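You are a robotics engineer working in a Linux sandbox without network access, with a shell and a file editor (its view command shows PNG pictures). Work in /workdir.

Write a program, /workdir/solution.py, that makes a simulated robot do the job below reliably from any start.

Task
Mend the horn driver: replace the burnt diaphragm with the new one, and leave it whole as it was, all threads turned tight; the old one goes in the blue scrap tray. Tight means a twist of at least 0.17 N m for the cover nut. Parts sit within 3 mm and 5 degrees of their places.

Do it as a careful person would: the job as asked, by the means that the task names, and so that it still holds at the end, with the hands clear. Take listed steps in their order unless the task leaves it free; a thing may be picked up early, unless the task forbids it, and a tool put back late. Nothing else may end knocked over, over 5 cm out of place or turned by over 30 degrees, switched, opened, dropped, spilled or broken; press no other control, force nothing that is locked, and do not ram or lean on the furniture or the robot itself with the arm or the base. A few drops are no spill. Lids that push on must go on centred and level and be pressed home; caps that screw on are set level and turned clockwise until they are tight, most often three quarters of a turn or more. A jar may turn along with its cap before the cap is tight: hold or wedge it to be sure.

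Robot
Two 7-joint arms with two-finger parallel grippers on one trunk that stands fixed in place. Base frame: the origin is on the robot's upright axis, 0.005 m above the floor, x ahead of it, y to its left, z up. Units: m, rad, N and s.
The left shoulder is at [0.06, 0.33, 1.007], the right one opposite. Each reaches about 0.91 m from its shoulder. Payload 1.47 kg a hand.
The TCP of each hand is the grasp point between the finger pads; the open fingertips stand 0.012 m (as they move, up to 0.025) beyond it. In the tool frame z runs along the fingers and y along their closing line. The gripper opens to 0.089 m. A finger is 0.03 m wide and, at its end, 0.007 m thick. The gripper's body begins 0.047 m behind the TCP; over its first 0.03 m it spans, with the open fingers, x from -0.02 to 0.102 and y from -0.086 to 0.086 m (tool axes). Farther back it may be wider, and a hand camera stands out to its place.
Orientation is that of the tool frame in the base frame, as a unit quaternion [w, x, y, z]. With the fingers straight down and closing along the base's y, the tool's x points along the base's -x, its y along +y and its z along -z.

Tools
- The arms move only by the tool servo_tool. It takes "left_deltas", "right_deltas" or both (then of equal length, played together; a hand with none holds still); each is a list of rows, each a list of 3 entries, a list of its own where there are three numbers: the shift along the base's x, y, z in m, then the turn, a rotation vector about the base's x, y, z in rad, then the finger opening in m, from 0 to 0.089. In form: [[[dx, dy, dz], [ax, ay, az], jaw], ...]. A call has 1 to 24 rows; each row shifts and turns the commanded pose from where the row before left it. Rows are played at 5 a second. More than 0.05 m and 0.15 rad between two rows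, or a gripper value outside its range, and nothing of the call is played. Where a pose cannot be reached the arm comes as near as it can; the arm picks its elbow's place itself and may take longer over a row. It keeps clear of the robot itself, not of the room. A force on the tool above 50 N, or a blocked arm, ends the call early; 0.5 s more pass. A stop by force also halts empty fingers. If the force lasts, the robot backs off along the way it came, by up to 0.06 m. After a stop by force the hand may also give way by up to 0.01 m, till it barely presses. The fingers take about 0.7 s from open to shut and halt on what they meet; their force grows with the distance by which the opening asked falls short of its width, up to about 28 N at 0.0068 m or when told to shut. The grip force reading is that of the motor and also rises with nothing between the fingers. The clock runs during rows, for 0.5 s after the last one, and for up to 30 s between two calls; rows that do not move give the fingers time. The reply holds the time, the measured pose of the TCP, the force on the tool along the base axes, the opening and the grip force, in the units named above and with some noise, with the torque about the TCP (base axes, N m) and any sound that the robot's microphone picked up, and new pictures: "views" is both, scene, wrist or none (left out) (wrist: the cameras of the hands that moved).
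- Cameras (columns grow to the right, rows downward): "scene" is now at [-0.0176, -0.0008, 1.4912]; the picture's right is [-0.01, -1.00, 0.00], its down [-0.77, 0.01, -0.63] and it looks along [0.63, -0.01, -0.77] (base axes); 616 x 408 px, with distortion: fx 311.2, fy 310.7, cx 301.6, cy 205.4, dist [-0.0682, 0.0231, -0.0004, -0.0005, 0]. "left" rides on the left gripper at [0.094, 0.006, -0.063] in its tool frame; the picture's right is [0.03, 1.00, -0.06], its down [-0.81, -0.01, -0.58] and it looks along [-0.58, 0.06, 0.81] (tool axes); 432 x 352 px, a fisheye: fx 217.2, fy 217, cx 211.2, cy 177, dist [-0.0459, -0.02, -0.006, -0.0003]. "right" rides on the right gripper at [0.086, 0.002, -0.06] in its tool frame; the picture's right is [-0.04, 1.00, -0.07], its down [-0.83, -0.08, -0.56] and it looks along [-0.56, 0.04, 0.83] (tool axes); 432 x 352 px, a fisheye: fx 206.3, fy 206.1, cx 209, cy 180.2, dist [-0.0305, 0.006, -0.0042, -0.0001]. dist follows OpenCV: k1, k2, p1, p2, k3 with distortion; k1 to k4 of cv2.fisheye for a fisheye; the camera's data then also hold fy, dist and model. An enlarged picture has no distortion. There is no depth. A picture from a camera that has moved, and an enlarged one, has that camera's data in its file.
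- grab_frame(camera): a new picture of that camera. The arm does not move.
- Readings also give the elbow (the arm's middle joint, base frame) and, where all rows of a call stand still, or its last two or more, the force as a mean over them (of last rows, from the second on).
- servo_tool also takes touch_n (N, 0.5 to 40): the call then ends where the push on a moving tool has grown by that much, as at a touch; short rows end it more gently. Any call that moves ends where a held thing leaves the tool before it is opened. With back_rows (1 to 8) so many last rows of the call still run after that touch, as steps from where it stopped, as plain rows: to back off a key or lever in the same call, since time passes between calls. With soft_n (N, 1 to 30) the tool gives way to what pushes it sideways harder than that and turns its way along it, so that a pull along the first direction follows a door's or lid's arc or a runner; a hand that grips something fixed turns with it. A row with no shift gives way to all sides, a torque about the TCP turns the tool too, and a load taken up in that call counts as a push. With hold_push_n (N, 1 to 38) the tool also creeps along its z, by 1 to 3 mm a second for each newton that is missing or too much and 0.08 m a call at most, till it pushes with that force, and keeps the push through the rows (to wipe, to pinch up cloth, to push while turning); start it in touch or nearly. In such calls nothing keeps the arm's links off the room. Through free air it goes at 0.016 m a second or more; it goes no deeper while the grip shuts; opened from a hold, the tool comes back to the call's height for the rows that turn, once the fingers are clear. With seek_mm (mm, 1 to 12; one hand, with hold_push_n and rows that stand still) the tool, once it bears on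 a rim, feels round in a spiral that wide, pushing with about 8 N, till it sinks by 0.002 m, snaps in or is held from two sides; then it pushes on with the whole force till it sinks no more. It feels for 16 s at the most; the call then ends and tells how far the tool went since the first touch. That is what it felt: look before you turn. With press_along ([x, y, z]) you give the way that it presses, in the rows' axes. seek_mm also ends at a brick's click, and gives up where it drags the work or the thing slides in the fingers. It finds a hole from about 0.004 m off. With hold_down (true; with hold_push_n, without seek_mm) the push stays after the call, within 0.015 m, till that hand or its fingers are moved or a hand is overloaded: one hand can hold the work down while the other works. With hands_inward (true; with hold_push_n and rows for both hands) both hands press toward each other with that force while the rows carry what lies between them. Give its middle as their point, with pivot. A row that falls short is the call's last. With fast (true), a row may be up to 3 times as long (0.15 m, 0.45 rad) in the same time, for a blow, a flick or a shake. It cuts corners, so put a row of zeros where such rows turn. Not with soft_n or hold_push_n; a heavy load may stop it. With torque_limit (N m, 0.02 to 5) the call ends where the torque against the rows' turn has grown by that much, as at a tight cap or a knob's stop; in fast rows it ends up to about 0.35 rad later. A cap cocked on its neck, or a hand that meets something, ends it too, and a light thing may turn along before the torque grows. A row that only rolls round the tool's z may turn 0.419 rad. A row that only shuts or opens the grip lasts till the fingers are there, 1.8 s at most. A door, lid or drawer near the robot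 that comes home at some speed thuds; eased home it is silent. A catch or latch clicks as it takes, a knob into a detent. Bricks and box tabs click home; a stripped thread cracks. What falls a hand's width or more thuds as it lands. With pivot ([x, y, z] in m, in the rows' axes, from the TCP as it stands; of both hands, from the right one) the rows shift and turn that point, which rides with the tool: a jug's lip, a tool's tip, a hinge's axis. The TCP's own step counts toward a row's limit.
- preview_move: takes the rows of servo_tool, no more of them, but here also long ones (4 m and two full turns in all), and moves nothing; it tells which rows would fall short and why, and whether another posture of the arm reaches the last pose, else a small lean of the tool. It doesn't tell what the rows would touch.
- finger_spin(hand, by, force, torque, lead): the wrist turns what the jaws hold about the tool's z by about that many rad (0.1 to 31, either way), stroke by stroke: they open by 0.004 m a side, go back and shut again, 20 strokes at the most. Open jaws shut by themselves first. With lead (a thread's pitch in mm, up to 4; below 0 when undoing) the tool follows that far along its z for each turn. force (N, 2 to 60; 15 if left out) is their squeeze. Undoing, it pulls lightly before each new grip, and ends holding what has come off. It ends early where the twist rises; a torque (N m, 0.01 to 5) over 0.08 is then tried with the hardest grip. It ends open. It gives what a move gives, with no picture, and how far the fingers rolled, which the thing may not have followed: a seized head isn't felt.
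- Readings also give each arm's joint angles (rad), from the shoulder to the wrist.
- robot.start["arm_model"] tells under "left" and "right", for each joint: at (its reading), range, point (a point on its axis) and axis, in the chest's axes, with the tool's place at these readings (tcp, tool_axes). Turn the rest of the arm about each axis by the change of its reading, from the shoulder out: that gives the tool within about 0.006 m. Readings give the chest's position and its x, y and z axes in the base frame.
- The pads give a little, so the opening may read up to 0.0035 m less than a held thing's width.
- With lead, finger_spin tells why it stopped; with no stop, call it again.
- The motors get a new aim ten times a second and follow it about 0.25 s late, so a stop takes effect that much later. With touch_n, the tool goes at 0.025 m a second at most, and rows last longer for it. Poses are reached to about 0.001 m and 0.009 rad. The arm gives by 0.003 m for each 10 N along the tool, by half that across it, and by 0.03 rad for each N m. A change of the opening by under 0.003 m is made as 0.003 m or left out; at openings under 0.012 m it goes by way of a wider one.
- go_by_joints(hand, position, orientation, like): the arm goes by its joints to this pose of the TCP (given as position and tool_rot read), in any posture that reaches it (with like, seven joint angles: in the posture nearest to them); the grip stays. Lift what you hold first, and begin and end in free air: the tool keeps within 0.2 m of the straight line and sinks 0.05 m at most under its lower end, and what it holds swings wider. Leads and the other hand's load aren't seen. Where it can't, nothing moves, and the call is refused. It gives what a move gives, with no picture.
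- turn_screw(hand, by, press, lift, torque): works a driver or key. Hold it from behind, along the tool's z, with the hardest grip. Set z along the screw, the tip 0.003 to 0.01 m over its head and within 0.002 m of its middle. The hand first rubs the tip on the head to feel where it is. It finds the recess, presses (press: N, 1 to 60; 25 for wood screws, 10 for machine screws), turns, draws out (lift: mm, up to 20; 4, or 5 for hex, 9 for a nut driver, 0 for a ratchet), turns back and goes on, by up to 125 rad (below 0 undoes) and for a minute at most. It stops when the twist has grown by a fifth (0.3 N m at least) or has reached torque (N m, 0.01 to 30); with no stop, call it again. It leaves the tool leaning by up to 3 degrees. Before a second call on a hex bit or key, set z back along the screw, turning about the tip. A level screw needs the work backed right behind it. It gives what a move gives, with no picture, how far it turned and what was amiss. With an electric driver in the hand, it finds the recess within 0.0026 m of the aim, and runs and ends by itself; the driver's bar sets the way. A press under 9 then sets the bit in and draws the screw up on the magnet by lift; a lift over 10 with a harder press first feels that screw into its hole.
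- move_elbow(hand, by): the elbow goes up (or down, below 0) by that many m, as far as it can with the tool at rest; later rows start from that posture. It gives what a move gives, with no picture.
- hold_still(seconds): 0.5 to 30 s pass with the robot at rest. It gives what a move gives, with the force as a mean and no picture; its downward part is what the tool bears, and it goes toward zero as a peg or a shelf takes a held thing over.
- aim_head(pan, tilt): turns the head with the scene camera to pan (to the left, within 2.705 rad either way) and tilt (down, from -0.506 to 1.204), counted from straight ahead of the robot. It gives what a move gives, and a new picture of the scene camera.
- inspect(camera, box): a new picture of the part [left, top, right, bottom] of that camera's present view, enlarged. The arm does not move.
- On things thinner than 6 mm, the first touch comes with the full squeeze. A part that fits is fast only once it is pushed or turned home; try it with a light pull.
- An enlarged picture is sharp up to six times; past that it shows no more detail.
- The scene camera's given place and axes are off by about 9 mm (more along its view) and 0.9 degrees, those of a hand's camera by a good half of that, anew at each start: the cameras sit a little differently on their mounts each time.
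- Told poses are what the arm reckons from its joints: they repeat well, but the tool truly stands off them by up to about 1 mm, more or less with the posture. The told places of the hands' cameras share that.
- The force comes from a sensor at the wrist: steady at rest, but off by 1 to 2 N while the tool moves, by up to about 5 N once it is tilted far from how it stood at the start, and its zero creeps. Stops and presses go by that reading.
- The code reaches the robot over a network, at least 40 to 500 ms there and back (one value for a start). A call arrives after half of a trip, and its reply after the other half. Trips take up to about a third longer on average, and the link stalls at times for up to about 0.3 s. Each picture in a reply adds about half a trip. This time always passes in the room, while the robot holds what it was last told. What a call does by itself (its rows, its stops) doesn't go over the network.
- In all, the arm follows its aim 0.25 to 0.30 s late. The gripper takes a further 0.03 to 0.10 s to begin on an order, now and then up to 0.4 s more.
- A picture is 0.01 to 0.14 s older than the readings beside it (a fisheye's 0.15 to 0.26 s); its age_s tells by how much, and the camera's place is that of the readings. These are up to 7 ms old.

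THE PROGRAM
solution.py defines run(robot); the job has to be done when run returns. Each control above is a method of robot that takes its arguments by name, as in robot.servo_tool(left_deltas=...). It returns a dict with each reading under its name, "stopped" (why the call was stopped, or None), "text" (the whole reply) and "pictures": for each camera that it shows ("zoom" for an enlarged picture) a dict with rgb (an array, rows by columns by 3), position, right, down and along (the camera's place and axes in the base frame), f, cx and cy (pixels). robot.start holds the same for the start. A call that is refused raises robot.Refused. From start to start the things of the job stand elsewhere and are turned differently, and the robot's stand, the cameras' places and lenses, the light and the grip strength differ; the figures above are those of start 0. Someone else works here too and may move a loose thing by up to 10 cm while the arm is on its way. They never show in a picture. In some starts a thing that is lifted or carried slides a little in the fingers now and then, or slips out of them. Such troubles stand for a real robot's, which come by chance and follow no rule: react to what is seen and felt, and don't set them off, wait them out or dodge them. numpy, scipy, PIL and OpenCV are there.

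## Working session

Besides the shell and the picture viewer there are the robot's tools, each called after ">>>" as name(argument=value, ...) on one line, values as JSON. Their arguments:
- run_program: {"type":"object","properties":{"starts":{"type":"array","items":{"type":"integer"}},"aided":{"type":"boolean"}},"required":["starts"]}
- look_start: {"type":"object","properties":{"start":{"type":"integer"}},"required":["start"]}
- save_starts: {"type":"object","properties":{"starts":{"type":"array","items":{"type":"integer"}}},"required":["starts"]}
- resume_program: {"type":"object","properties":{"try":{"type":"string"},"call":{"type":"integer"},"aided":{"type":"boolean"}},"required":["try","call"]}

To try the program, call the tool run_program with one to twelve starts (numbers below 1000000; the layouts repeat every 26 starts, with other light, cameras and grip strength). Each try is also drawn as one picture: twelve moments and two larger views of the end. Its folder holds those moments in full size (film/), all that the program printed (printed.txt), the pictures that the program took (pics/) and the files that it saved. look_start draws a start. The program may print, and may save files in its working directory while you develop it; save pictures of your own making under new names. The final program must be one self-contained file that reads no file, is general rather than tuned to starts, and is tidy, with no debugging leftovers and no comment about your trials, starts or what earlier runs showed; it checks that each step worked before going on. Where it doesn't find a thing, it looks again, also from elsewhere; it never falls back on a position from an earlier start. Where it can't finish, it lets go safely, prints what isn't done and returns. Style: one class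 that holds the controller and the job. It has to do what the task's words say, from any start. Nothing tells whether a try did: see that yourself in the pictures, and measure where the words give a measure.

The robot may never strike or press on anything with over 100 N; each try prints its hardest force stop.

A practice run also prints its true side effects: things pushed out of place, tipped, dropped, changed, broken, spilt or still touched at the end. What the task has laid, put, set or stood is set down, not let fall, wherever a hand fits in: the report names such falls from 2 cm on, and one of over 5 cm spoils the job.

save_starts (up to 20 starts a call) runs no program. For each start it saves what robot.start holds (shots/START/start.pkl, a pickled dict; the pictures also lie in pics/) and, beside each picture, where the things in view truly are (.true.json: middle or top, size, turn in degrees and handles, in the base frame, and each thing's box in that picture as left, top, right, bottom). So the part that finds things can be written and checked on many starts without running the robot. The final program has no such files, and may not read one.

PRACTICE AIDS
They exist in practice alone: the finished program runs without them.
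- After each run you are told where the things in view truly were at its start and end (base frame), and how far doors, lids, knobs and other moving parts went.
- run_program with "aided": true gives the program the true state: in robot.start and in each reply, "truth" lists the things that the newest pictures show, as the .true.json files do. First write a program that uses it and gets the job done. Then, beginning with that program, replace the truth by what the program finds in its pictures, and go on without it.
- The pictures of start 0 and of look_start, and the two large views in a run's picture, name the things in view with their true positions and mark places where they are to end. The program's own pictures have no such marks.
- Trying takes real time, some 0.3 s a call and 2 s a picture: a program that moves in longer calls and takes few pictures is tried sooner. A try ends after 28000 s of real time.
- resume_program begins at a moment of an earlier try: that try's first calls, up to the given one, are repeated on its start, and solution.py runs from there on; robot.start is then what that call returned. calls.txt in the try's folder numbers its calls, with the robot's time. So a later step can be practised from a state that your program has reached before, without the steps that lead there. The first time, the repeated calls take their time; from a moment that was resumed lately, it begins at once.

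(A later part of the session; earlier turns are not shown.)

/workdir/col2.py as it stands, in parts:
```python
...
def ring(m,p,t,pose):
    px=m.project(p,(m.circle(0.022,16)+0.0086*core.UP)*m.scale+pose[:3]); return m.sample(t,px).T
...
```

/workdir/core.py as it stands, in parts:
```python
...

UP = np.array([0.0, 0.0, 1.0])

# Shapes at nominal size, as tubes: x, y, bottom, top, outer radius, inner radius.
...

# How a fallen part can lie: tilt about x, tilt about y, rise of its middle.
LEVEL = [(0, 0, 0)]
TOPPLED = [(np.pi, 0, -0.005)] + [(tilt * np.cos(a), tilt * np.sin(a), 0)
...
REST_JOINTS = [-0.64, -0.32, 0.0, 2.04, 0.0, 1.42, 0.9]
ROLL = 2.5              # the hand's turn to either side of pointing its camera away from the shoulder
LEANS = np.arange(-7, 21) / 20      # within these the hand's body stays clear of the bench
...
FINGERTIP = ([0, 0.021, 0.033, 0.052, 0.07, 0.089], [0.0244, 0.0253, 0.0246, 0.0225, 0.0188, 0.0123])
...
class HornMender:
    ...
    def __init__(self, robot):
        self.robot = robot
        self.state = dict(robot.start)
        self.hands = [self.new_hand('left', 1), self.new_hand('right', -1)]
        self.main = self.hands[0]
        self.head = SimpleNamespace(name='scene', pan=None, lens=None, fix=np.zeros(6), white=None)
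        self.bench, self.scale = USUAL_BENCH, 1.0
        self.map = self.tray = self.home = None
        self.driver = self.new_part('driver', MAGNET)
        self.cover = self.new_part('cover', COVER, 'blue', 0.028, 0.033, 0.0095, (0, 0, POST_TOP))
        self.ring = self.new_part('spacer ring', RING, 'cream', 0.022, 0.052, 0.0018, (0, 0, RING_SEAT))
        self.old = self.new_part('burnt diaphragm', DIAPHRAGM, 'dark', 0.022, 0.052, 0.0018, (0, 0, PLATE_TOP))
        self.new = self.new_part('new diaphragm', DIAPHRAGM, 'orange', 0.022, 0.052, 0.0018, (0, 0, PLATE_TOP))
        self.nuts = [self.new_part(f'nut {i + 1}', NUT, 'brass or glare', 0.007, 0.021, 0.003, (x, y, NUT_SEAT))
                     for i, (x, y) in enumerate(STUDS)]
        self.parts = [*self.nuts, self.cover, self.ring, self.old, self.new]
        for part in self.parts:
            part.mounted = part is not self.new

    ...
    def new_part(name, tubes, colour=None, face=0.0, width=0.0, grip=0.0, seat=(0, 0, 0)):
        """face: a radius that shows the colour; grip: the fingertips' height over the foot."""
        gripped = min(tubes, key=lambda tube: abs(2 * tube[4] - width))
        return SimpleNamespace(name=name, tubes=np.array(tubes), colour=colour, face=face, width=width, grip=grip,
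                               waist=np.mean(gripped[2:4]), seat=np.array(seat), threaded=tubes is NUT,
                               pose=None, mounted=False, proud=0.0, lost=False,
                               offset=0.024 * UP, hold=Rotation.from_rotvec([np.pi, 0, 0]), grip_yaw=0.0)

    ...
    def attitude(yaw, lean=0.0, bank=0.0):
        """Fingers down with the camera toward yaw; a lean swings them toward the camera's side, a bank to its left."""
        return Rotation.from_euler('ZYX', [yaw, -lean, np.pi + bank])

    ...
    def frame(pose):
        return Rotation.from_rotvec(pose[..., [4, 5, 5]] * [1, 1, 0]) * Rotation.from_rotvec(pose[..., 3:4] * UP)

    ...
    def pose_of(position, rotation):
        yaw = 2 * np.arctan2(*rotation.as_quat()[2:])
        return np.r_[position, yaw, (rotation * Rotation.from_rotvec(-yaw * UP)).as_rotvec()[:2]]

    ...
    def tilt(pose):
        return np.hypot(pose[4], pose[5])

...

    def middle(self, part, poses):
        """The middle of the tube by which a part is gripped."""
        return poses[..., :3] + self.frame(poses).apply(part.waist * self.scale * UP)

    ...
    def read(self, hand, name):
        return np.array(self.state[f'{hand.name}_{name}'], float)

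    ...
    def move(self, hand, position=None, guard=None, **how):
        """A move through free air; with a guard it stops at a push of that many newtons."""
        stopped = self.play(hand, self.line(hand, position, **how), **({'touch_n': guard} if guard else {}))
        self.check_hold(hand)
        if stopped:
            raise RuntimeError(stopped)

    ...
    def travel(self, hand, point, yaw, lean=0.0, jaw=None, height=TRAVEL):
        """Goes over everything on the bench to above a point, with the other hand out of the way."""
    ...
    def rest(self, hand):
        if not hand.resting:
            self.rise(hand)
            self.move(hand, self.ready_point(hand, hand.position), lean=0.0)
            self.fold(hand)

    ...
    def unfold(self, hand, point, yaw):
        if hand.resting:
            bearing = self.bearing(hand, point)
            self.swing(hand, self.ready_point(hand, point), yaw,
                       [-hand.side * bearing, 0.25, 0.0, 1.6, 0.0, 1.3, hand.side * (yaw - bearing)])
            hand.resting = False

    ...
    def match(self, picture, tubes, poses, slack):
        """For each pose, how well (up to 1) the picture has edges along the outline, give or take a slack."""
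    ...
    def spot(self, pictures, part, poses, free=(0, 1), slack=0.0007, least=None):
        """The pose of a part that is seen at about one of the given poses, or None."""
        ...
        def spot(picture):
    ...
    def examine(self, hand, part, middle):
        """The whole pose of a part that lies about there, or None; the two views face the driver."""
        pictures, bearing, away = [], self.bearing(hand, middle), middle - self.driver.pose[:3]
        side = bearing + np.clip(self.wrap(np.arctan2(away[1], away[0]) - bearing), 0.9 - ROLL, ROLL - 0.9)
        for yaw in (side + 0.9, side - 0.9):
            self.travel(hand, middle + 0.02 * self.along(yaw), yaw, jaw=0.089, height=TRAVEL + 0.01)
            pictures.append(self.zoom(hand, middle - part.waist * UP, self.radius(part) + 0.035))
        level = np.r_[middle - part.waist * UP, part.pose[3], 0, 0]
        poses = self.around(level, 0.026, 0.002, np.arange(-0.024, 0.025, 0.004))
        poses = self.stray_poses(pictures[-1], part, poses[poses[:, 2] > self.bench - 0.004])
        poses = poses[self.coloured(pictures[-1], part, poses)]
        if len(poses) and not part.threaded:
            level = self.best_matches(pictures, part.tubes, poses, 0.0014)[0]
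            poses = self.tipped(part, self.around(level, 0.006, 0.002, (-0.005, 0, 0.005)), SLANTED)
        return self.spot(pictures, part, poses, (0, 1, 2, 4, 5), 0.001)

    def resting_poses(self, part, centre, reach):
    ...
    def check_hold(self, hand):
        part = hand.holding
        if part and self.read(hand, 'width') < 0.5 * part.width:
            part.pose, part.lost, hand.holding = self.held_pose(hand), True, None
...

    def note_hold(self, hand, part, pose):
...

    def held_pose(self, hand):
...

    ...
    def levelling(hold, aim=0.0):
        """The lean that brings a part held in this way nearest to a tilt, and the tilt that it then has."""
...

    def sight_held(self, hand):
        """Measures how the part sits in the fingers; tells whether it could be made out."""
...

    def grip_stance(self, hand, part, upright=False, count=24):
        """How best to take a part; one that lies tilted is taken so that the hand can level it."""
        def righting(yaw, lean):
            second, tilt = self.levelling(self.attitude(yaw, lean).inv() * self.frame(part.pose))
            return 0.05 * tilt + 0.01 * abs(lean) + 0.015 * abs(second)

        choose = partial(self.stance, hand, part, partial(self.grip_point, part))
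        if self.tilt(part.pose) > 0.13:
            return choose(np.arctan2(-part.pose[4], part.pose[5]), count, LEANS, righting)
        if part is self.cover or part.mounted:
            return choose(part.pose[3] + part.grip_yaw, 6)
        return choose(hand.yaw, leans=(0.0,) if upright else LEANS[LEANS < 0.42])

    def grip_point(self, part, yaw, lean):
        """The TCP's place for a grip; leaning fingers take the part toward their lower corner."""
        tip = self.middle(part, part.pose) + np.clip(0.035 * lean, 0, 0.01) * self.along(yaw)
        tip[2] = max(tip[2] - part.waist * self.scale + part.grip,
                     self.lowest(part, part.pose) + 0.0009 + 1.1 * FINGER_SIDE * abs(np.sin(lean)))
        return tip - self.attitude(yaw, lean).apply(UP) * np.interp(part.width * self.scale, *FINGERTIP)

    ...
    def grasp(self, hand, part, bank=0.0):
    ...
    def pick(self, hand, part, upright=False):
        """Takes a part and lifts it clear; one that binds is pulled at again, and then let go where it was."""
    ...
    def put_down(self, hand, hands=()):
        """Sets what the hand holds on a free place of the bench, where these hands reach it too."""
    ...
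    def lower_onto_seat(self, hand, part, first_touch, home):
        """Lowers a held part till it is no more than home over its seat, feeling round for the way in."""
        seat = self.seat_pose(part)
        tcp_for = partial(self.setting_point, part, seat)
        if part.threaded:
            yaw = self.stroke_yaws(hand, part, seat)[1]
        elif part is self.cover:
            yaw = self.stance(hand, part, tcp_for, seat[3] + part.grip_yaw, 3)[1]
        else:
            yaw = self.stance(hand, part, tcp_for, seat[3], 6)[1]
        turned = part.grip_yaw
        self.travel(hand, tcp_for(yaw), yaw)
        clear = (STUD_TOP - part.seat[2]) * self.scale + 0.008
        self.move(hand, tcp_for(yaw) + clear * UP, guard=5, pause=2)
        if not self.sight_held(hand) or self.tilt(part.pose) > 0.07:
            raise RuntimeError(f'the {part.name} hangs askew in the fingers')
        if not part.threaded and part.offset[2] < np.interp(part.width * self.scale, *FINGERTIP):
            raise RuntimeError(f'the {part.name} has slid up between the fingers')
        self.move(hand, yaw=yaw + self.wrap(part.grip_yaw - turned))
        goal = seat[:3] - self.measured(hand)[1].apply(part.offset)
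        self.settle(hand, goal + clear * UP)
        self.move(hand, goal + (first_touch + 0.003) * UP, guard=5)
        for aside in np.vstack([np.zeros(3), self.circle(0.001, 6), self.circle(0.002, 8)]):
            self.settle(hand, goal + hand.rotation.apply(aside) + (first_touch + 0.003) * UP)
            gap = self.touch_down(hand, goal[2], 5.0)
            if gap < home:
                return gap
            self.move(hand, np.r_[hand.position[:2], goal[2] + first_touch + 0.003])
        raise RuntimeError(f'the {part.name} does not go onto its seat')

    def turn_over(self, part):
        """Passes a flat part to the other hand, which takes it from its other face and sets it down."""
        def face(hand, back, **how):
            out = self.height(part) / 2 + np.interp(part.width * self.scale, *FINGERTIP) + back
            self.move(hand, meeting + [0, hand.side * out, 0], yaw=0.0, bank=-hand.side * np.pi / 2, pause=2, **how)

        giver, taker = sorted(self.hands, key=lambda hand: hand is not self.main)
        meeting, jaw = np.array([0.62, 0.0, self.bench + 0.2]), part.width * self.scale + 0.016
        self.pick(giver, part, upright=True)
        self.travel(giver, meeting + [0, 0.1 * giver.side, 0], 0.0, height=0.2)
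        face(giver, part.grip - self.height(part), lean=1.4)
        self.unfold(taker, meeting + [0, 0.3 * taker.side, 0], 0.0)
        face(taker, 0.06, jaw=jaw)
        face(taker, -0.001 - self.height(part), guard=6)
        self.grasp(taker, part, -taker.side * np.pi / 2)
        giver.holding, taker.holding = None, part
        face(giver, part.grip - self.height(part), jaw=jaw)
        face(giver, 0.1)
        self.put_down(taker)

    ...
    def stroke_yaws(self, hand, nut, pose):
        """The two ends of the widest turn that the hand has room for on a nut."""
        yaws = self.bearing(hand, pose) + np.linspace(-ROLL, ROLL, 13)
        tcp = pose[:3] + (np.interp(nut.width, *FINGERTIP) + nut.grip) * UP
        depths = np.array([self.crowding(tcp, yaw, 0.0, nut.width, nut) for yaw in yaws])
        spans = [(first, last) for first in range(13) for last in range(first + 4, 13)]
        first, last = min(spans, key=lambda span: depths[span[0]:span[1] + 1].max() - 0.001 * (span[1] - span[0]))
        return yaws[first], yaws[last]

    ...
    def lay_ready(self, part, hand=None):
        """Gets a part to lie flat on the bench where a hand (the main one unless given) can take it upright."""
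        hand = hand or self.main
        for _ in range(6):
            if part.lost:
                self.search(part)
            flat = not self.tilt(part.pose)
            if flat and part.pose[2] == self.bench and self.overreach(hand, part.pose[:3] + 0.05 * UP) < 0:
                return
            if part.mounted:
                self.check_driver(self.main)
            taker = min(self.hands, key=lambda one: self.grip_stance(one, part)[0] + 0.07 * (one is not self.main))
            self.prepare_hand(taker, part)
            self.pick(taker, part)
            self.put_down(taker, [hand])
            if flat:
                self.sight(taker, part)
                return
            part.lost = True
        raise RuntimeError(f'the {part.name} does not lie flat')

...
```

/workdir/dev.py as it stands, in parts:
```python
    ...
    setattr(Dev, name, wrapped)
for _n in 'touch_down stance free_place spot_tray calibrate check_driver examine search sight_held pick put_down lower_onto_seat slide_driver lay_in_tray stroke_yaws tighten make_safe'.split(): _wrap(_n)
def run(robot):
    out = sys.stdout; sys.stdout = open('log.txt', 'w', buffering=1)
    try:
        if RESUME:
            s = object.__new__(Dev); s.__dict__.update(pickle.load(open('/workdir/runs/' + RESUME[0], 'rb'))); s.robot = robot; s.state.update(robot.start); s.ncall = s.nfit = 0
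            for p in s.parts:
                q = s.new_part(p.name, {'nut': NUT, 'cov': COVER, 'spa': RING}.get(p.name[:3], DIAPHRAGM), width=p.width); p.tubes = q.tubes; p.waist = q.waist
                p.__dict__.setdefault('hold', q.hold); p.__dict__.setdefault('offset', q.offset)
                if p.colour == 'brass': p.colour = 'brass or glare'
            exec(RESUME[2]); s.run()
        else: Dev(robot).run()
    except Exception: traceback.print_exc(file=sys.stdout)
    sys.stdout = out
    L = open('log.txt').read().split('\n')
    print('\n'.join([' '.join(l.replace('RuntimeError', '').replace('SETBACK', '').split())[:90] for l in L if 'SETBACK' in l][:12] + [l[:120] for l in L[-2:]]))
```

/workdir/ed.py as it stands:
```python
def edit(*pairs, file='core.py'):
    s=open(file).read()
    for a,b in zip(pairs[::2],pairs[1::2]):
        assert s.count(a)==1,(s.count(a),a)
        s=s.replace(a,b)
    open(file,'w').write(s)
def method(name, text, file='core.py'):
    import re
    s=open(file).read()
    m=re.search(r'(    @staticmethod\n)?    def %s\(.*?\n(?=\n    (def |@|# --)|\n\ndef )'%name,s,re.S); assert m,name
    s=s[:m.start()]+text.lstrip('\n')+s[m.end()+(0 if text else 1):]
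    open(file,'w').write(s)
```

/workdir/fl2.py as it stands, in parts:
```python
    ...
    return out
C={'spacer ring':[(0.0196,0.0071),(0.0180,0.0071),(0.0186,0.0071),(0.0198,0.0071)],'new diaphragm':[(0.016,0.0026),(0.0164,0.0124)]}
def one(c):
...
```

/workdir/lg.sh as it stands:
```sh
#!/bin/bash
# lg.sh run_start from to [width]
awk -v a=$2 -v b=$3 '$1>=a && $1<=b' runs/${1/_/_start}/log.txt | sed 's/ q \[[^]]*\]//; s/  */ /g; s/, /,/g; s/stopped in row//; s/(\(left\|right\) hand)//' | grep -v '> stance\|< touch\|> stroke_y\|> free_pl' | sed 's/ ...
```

```bash
cd /workdir && cat > p24.py <<'EOF'
from ed import *
method('turn_over', '''
    def hand_over(self, giver):
        """Turns a flat part over by passing it to the other hand, which takes it from its other face."""
        def sideways(hand, position=None, **how):
            self.move(hand, position, bank=-hand.side * np.pi / 2, pause=2, **how)

        part, taker = giver.holding, next(hand for hand in self.hands if hand is not giver)
        lean, jaw = self.levelling(part.hold)[0], part.width * self.scale + 0.016
        self.travel(giver, MEETING + 0.05 * giver.side * LEFT, 0.0, lean, height=MEETING[2])
        self.check_level(giver, 0.15)
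        sideways(giver, MEETING + self.bench * UP, yaw=giver.side * lean, lean=0.0)
        pose = self.held_pose(giver)
        pose = self.pose_of(2 * self.middle(part, pose) - pose[:3], self.frame(pose) * self.attitude(0.0))
        goal = pose[:3] + self.fingertip(part) * taker.side * LEFT
        try:
            self.unfold(taker, taker.shoulder + MEETING, 0.0)
            sideways(taker, goal + 0.12 * taker.side * LEFT, lean=1.4, jaw=jaw)
            sideways(taker, goal, guard=6)
            self.grasp(taker, part, -taker.side * np.pi / 2)
            giver.holding = None
            self.note_hold(taker, part, pose)
        finally:
            empty = giver if taker.holding else taker
            sideways(empty, jaw=jaw)
            sideways(empty, empty.position + 0.1 * empty.side * LEFT)
            self.rest(empty)
        return taker
''')
s=open('core.py').read()
s=s.replace('np.interp(part.width * self.scale, *FINGERTIP)','self.fingertip(part)').replace('np.interp(nut.width, *FINGERTIP)','self.fingertip(nut)')
open('core.py','w').write(s)
edit('''    def middle(self, part, poses):''','''    def fingertip(self, part):
        """How far the fingertips stand beyond the TCP when they hold a part."""
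        return np.interp(part.width * self.scale, *FINGERTIP)

    def middle(self, part, poses):''',
'UP = np.array([0.0, 0.0, 1.0])\n','LEFT, UP = np.array([0.0, 1.0, 0.0]), np.array([0.0, 0.0, 1.0])\n',
'''
# How a fallen part can lie''','''
# Edges that tell the faces of a flat part apart, as radius and height: one of its top, one of its underside.
RING_FACES = [(0.0174, 0.0071), (0.0198, 0.0071)]
DIAPHRAGM_FACES = [(0.0164, 0.0124), (0.016, 0.0026)]

# How a fallen part can lie''',
'''ROLL = 2.5 ''','''MEETING = np.array([0.62, 0.0, 0.2])    # where the hands pass a part, with its height over the bench
ROLL = 2.5 ''',
'''        self.parts = [*self.nuts''','''        self.ring.faces, self.new.faces = RING_FACES, DIAPHRAGM_FACES
        self.parts = [*self.nuts''',
'''pose=None, mounted=False, proud=0.0, lost=False,''','''faces=[], pose=None, mounted=False, proud=0.0, lost=False, flipped=False,''',
'''        return self.spot(pictures, part, poses, (0, 1, 2, 4, 5), 0.001)
''','''        pose = self.spot(pictures, part, poses, (0, 1, 2, 4, 5), 0.001)
        if pose is not None and part.faces:
            top, underside = (sum(self.match(picture, np.array([[0, 0, z, z, 0, radius]]), pose[None], 0.0002)[0]
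                                  for picture in pictures) for radius, z in part.faces)
            part.flipped = underside > top
        return pose
''',
'''    def grip_stance(self''','''    def check_level(self, hand, limit):
        if not self.sight_held(hand) or self.tilt(hand.holding.pose) > limit:
            raise RuntimeError(f'the {hand.holding.name} hangs askew in the fingers')

    def grip_stance(self''',
'''        if not self.sight_held(hand) or self.tilt(part.pose) > 0.07:
            raise RuntimeError(f'the {part.name} hangs askew in the fingers')
''','''        self.check_level(hand, 0.07)
''',
'''        """Gets a part to lie flat on the bench where a hand (the main one unless given) can take it upright."""''',
'''        """Gets a part to lie flat and face up on the bench, where a hand (else the main one) can take it upright."""''',
'''            flat = not self.tilt(part.pose)
''','''            flat = not self.tilt(part.pose) and not part.flipped
''',
'''            self.put_down(taker, [hand])''','''            self.put_down(self.hand_over(taker) if part.flipped else taker, [hand])''',
'''                self.check_hold(hand)
                self.put_down(hand)''','''                self.check_hold(hand)
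                hand.holding.lost = True
                self.put_down(hand)''')
edit("p.__dict__.setdefault('hold', q.hold);","p.flipped = False; p.faces = {'spa': RING_FACES, 'new': DIAPHRAGM_FACES}.get(p.name[:3], []); p.__dict__.setdefault('hold', q.hold);", "pick put_down","pick hand_over put_down", file='dev.py')
EOF
python3 p24.py && awk 'length>120' core.py; sed -i "s/(0.0196,0.0071),(0.0180,0.0071),(0.0186,0.0071),(0.0198,0.0071)/(0.0198,0.0071),(0.0174,0.0071)/" fl2.py && python3 fl2.py | grep -A7 ring | grep -v new
cat core.py dev.py > solution.py && cat >> solution.py <<'EOF'
RESUME=('033_start80/s0184.pkl','fit the new','''
for p in (s.new,s.ring):
    s.pick(s.main,p); s.put_down(s.hand_over(s.main))
s.ring.lost=True
''')
STOP_AFTER='tighten'
EOF
```

```text
033_start83/f045.pkl examine spacer ring 178   [0.04 0.34 0.73]
033_start83/f048.pkl examine spacer ring 0 [0.01 0.6  0.72]
033_start83/f073.pkl examine spacer ring 19 [0.   0.33 0.74]
033_start83/f075.pkl examine spacer ring 0 [0.01 0.59 0.7 ]
033_start83/f079.pkl examine spacer ring 180 [0.8  0.62 0.69]
033_start83/f081.pkl sight spacer ring 180 [0.17 0.59 0.53]
035_start80/f003.pkl examine spacer ring 180 [0.83 0.65 0.84]
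spacer ring 131
[[-0.07  0.11  0.52 -0.67]
 [-0.06  0.24  0.57 -0.61]
 [ 0.    0.4   0.73 -0.4 ]
 [ 0.05  0.62  0.82 -0.23]
 [ 0.08  0.67  0.84 -0.16]
 [ 0.1   0.7   0.85 -0.13]]
```

>>> resume_program(try="033_start80", call=184, aided=true)

```text
start 80: the program ran to its end; ended at 1020 s after 235 calls; force stops 0; side effects: none; picture: runs/037_start80/film.png
truly, at the start (base frame, m): horn driver magnet middle [0.648, 0.217, 0.792], turned -121.0 degrees; new diaphragm middle [0.598, 0.066, 0.762], turned 151.0 degrees; throat cover middle [0.648, 0.217, 0.825], turned -121.0 degrees; cover nut middle [0.691, 0.191, 0.827], turned -121.0 degrees; cover nut middle [0.649, 0.268, 0.827], turned -121.0 degrees; cover nut middle [0.604, 0.193, 0.827], turned -121.0 degrees; blue scrap tray top [0.661, -0.078, 0.759], turned -64.0 degrees; blue scrap tray middle [0.661, -0.078, 0.765], turned -64.0 degrees; brown capacitor middle [0.774, -0.037, 0.771], turned -111.0 degrees; black capacitor middle [0.797, -0.102, 0.768], turned -27.0 degrees
truly, at the end (base frame, m): horn driver magnet middle [0.647, 0.217, 0.792], turned -122.0 degrees; new diaphragm middle [0.646, 0.217, 0.805], turned -174.0 degrees; spacer ring middle [0.647, 0.217, 0.81], turned -117.0 degrees; throat cover middle [0.647, 0.217, 0.825], turned -122.0 degrees; cover nut middle [0.641, 0.34, 0.763], turned 78.0 degrees; cover nut middle [0.67, 0.391, 0.763], turned 71.0 degrees; cover nut middle [0.736, 0.14, 0.763], turned -57.0 degrees; burnt diaphragm middle [0.661, -0.079, 0.766], turned -79.0 degrees; blue scrap tray top [0.661, -0.078, 0.759], turned -64.0 degrees
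67 649.2 pick ('the new diaphragm is not where it was')
Not done: tighten nut 1, tighten nut 2, tighten nut 3, put the driver back in its place, see that the burnt diaphragm is
```

```bash
cd /workdir && ./lg.sh 037_80 0 240 170 | grep "fit#\|hand_over l\|hand_over r\|SETB\|=====\|touch_n': 6" | grep -v "check_driver\|\. l" | cut -c1-140
```

```text
 3 483.5 fit#1 sight new diaphragm (0,1) [0.5974 0.0657 0.7544 0. 0. 0. ] score 0.69 err [-0.6 -0.3 -0.6] tilt 0
 7 491.2 > hand_over left
 10 494.8 fit#2 sight_held new diaphragm (0,1,2,4,5) [0.6199 0.0491 0.9304 0.5931 0.0016 0.0055] score 0.70 err [ 0.9 -0.9 -0.6] tilt 0
 10 494.8 fit#3 sight_held new diaphragm (0,1) [0.6184 0.0493 0.9296 0.5931 0. 0. ] score 0.48 err [-0.6 -0.7 -1.4] tilt 0
 15 515.2 . r 5 {'touch_n': 6} [0.6205,-0.0357,0.9533] F [1.0,-2.1,-0.6] w 0.067 0.0 
 33 563.2 fit#4 sight spacer ring (0,1) [0.7113 0.0703 0.7544 4.1582 0. 0. ] score 0.82 err [-0.7 -0.7 -0.6] tilt 0
 38 572.3 > hand_over left
 42 580.2 fit#5 sight_held spacer ring (0,1,2,4,5) [ 0.6206 0.0496 0.9305 0.7519 0.0027 -0.007 ] score 0.66 err [-0.4 -0.4 -0.5] tilt 0
 42 580.2 fit#6 sight_held spacer ring (0,1) [0.6201 0.0498 0.9301 0.7519 0. 0. ] score 0.67 err [-0.9 -0.2 -0.9] tilt 0
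 47 600.6 . r 6 {'touch_n': 6} [0.6207,-0.0392,0.9546] F [0.6,-1.6,-1.2] w 0.067 0.1 
 58 629.8 ===== fit the new diaphragm
 67 649.2 fit#8 sight new diaphragm (0,1) [0.6153 0.0583 0.7544 4.2804 0. 0. ] score 0.34 err [ 0.3 2.3 -0.6] tilt 180
 67 649.2 SETBACK pick RuntimeError('the new diaphragm is not where it was')
 72 658.0 fit#9 search new diaphragm (0,1) [0.6138 0.0564 0.7544 4.2804 0. 0. ] score 0.97 err [-1.2 0.4 -0.6] tilt 180
 76 664.8 fit#10 examine new diaphragm (0,1,2,4,5) [ 0.6148 0.056 0.76 4.2804 0.047 -0.0135] score 0.73 err [-0.2 -0. 5. ] tilt 180
 82 683.1 > hand_over left
 85 689.8 fit#11 sight_held new diaphragm (0,1,2,4,5) [0.6212 0.0495 0.9295 0.6687 0.0072 0.012 ] score 0.55 err [ 0.2 -0.5 5.5] tilt 179
 85 689.8 fit#12 sight_held new diaphragm (0,1) [0.6217 0.0494 0.93 0.6687 0. 0. ] score 0.52 err [ 0.7 -0.6 6. ] tilt 179
 90 708.8 . r 5 {'touch_n': 6} [0.6211,-0.0398,0.9561] F [0.5,-2.1,-0.6] w 0.0659 0.2 
 107 747.9 fit#13 search new diaphragm (0,1) [0.6188 0.0548 0.7544 4.2248 0. 0. ] score 0.95 err [-1.2 -0.2 -0.6] tilt 0
 111 754.5 fit#14 examine new diaphragm (0,1,2,4,5) [ 0.6191 0.0549 0.7539 4.2248 0.0224 -0.012 ] score 0.70 err [-0.9 -0.1 -1.1] tilt 0
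 116 770.4 fit#16 sight new diaphragm (0,1) [0.6184 0.0549 0.7544 4.2248 0. 0. ] score 0.74 err [-1.6 -0.1 -0.6] tilt 0
 124 787.9 fit#17 sight_held new diaphragm (0,1,2,4,5) [ 0.6469 0.2192 0.8368 0.6183 -0.0064 0.0002] score 0.66 err [-0.1 0.2 -0.2] tilt 0
 124 787.9 fit#18 sight_held new diaphragm (0,1) [0.6467 0.2192 0.8366 0.6183 0. 0. ] score 0.65 err [-0.3 0.2 -0.4] tilt 0
 134 802.7 fit#19 check_seated new diaphragm (0,1,4,5) [ 0.646 0.2165 0.7972 -0.559 -0.0066 0.0149] score 0.75 err [ 0. -0.5 -0.8] tilt 0
 137 805.8 ===== fit the spacer ring
 139 809.6 fit#21 search spacer ring (0,1) [ 0.5701 0.1256 0.7544 -2.1556 0. 0. ] score 0.97 err [-0.9 -0.4 -0.6] tilt 180
 143 817.1 fit#22 examine spacer ring (0,1,2,4,5) [ 0.5701 0.1257 0.7539 -2.1556 0.0074 -0.0031] score 0.82 err [-0.9 -0.3 -1.1] tilt 180
 146 830.3 fit#23 sight spacer ring (0,1) [ 0.5698 0.1259 0.7544 -2.1556 0. 0. ] score 0.77 err [-1.2 -0.1 -0.6] tilt 180
 151 839.5 > hand_over left
 155 847.3 fit#24 sight_held spacer ring (0,1,2,4,5) [ 0.6205 0.0507 0.9286 -5.562 0.0023 -0.0105] score 0.64 err [-0.5 -0.3 -1.4] tilt 180
 155 847.3 fit#25 sight_held spacer ring (0,1) [ 0.6211 0.0506 0.9297 -5.562 0. 0. ] score 0.54 err [ 0.1 -0.4 -0.3] tilt 180
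 160 867.7 . r 6 {'touch_n': 6} [0.6203,-0.0392,0.9545] F [0.6,-1.3,-0.4] w 0.0662 0.0 
 177 909.2 fit#26 search spacer ring (0,1) [ 0.5936 0.0609 0.7544 -2.1305 0. 0. ] score 0.98 err [-0.4 -0.1 -0.6] tilt 0
 181 916.5 fit#27 examine spacer ring (0,1,2,4,5) [ 0.5934 0.0613 0.7545 -2.1305 0.0047 -0.001 ] score 0.82 err [-0.6 0.3 -0.5] tilt 0
 186 933.6 fit#29 sight spacer ring (0,1) [ 0.594 0.0616 0.7544 -2.1305 0. 0. ] score 0.84 err [ 0. 0.6 -0.6] tilt 0
 195 950.0 fit#30 sight_held spacer ring (0,1,2,4,5) [ 0.6466 0.2166 0.8381 5.788 0.0025 -0.0014] score 0.67 err [-0.4 -0.4 0.1] tilt 0
 195 950.0 fit#31 sight_held spacer ring (0,1) [0.6463 0.2169 0.8377 5.788 0. 0. ] score 0.65 err [-0.7 -0.1 -0.3] tilt 0
 203 962.2 fit#32 check_seated spacer ring (0,1,4,5) [ 0.6462 0.2164 0.8059 -0.5578 -0.0035 -0.0026] score 0.77 err [-0.8 -0.6 -0.1] tilt 0
 206 966.5 ===== fit the cover
 211 977.5 fit#35 sight cover (0,1) [ 0.5696 0.4296 0.7544 -0.5588 0. 0. ] score 0.69 err [-0.4 -0.4 -0.6] tilt 0
 211 977.5 fit#36 sight cover (0,1,3) [ 0.5696 0.4296 0.7544 -0.5587 0. 0. ] score 0.69 err [-0.4 -0.4 -0.6] tilt 0
 220 993.3 fit#37 sight_held cover (0,1,2,4,5) [ 0.6457 0.216 0.8373 -0.5562 -0.0049 0.0008] score 0.65 err [-0.3 -1. -0.7] tilt 0
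 220 993.3 fit#38 sight_held cover (0,1,2,4,5,3) [ 0.6457 0.216 0.8373 -0.5589 -0.0058 0.0005] score 0.65 err [-0.3 -1. -0.7] tilt 0
 220 993.3 fit#39 sight_held cover (0,1) [ 0.6457 0.2161 0.8373 -0.5589 0. 0. ] score 0.64 err [-0.3 -0.9 -0.7] tilt 0
 228 1008.8 fit#40 check_seated cover (0,1,4,5) [ 0.6471 0.2158 0.8126 -0.5623 -0.0027 -0.0026] score 0.59 err [ 0.1 -1.2 -0.4] tilt 0
 228 1008.8 fit#41 check_seated cover (0,1,4,5,3) [ 0.6471 0.2158 0.8126 -0.5592 -0.0032 -0.0022] score 0.59 err [ 0.1 -1.2 -0.4] tilt 0
 231 1012.3 ===== tighten nut 1
 231 1012.3 ===== let go
 233 1016.2 ===== clear the hands
 235 1019.7 ===== clear the hands
```

```bash
cd /workdir && sed -i "s/(0.0174,0.0071)/(0.0168,0.0071)/" fl2.py && python3 fl2.py | grep "examine spacer"; sed -i 's/RING_FACES = \[(0.0174/RING_FACES = [(0.0168/' core.py && python3 - <<'EOF'
import re
s=open('core.py').read()
for n in re.findall(r'def (\w+)',s)+re.findall(r'\b[A-Z_]{3,}\b',s):
    if len(re.findall(r'\b'+n+r'\b',s))<2: print('unused',n)
print([l for l in s.split('\n') if 'open(' in l or 'truth' in l or 'print' in l])
EOF
awk 'length>120' core.py; cp core.py solution.py; cp core.py core_bak38.py
```

```text
033_start83/f045.pkl examine spacer ring 178   [0.04 0.2  0.73]
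033_start83/f048.pkl examine spacer ring 0 [0.01 0.42 0.72]
033_start83/f073.pkl examine spacer ring 19 [0.   0.21 0.74]
033_start83/f075.pkl examine spacer ring 0 [0.01 0.42 0.7 ]
033_start83/f079.pkl examine spacer ring 180 [0.8  0.36 0.69]
035_start80/f003.pkl examine spacer ring 180 [0.83 0.52 0.84]
037_start80/f022.pkl examine spacer ring 180 [0.82 0.54 0.82]
037_start80/f027.pkl examine spacer ring 0 [0.06 0.52 0.82]
unused __init__
unused RETR_EXTERNAL
unused CHAIN_APPROX_NONE
["                print(f'{name}: {setback}')", "        print('Not done: ' + ', '.join(name for name, _ in steps) if steps else 'The horn driver is mended.')"]
```

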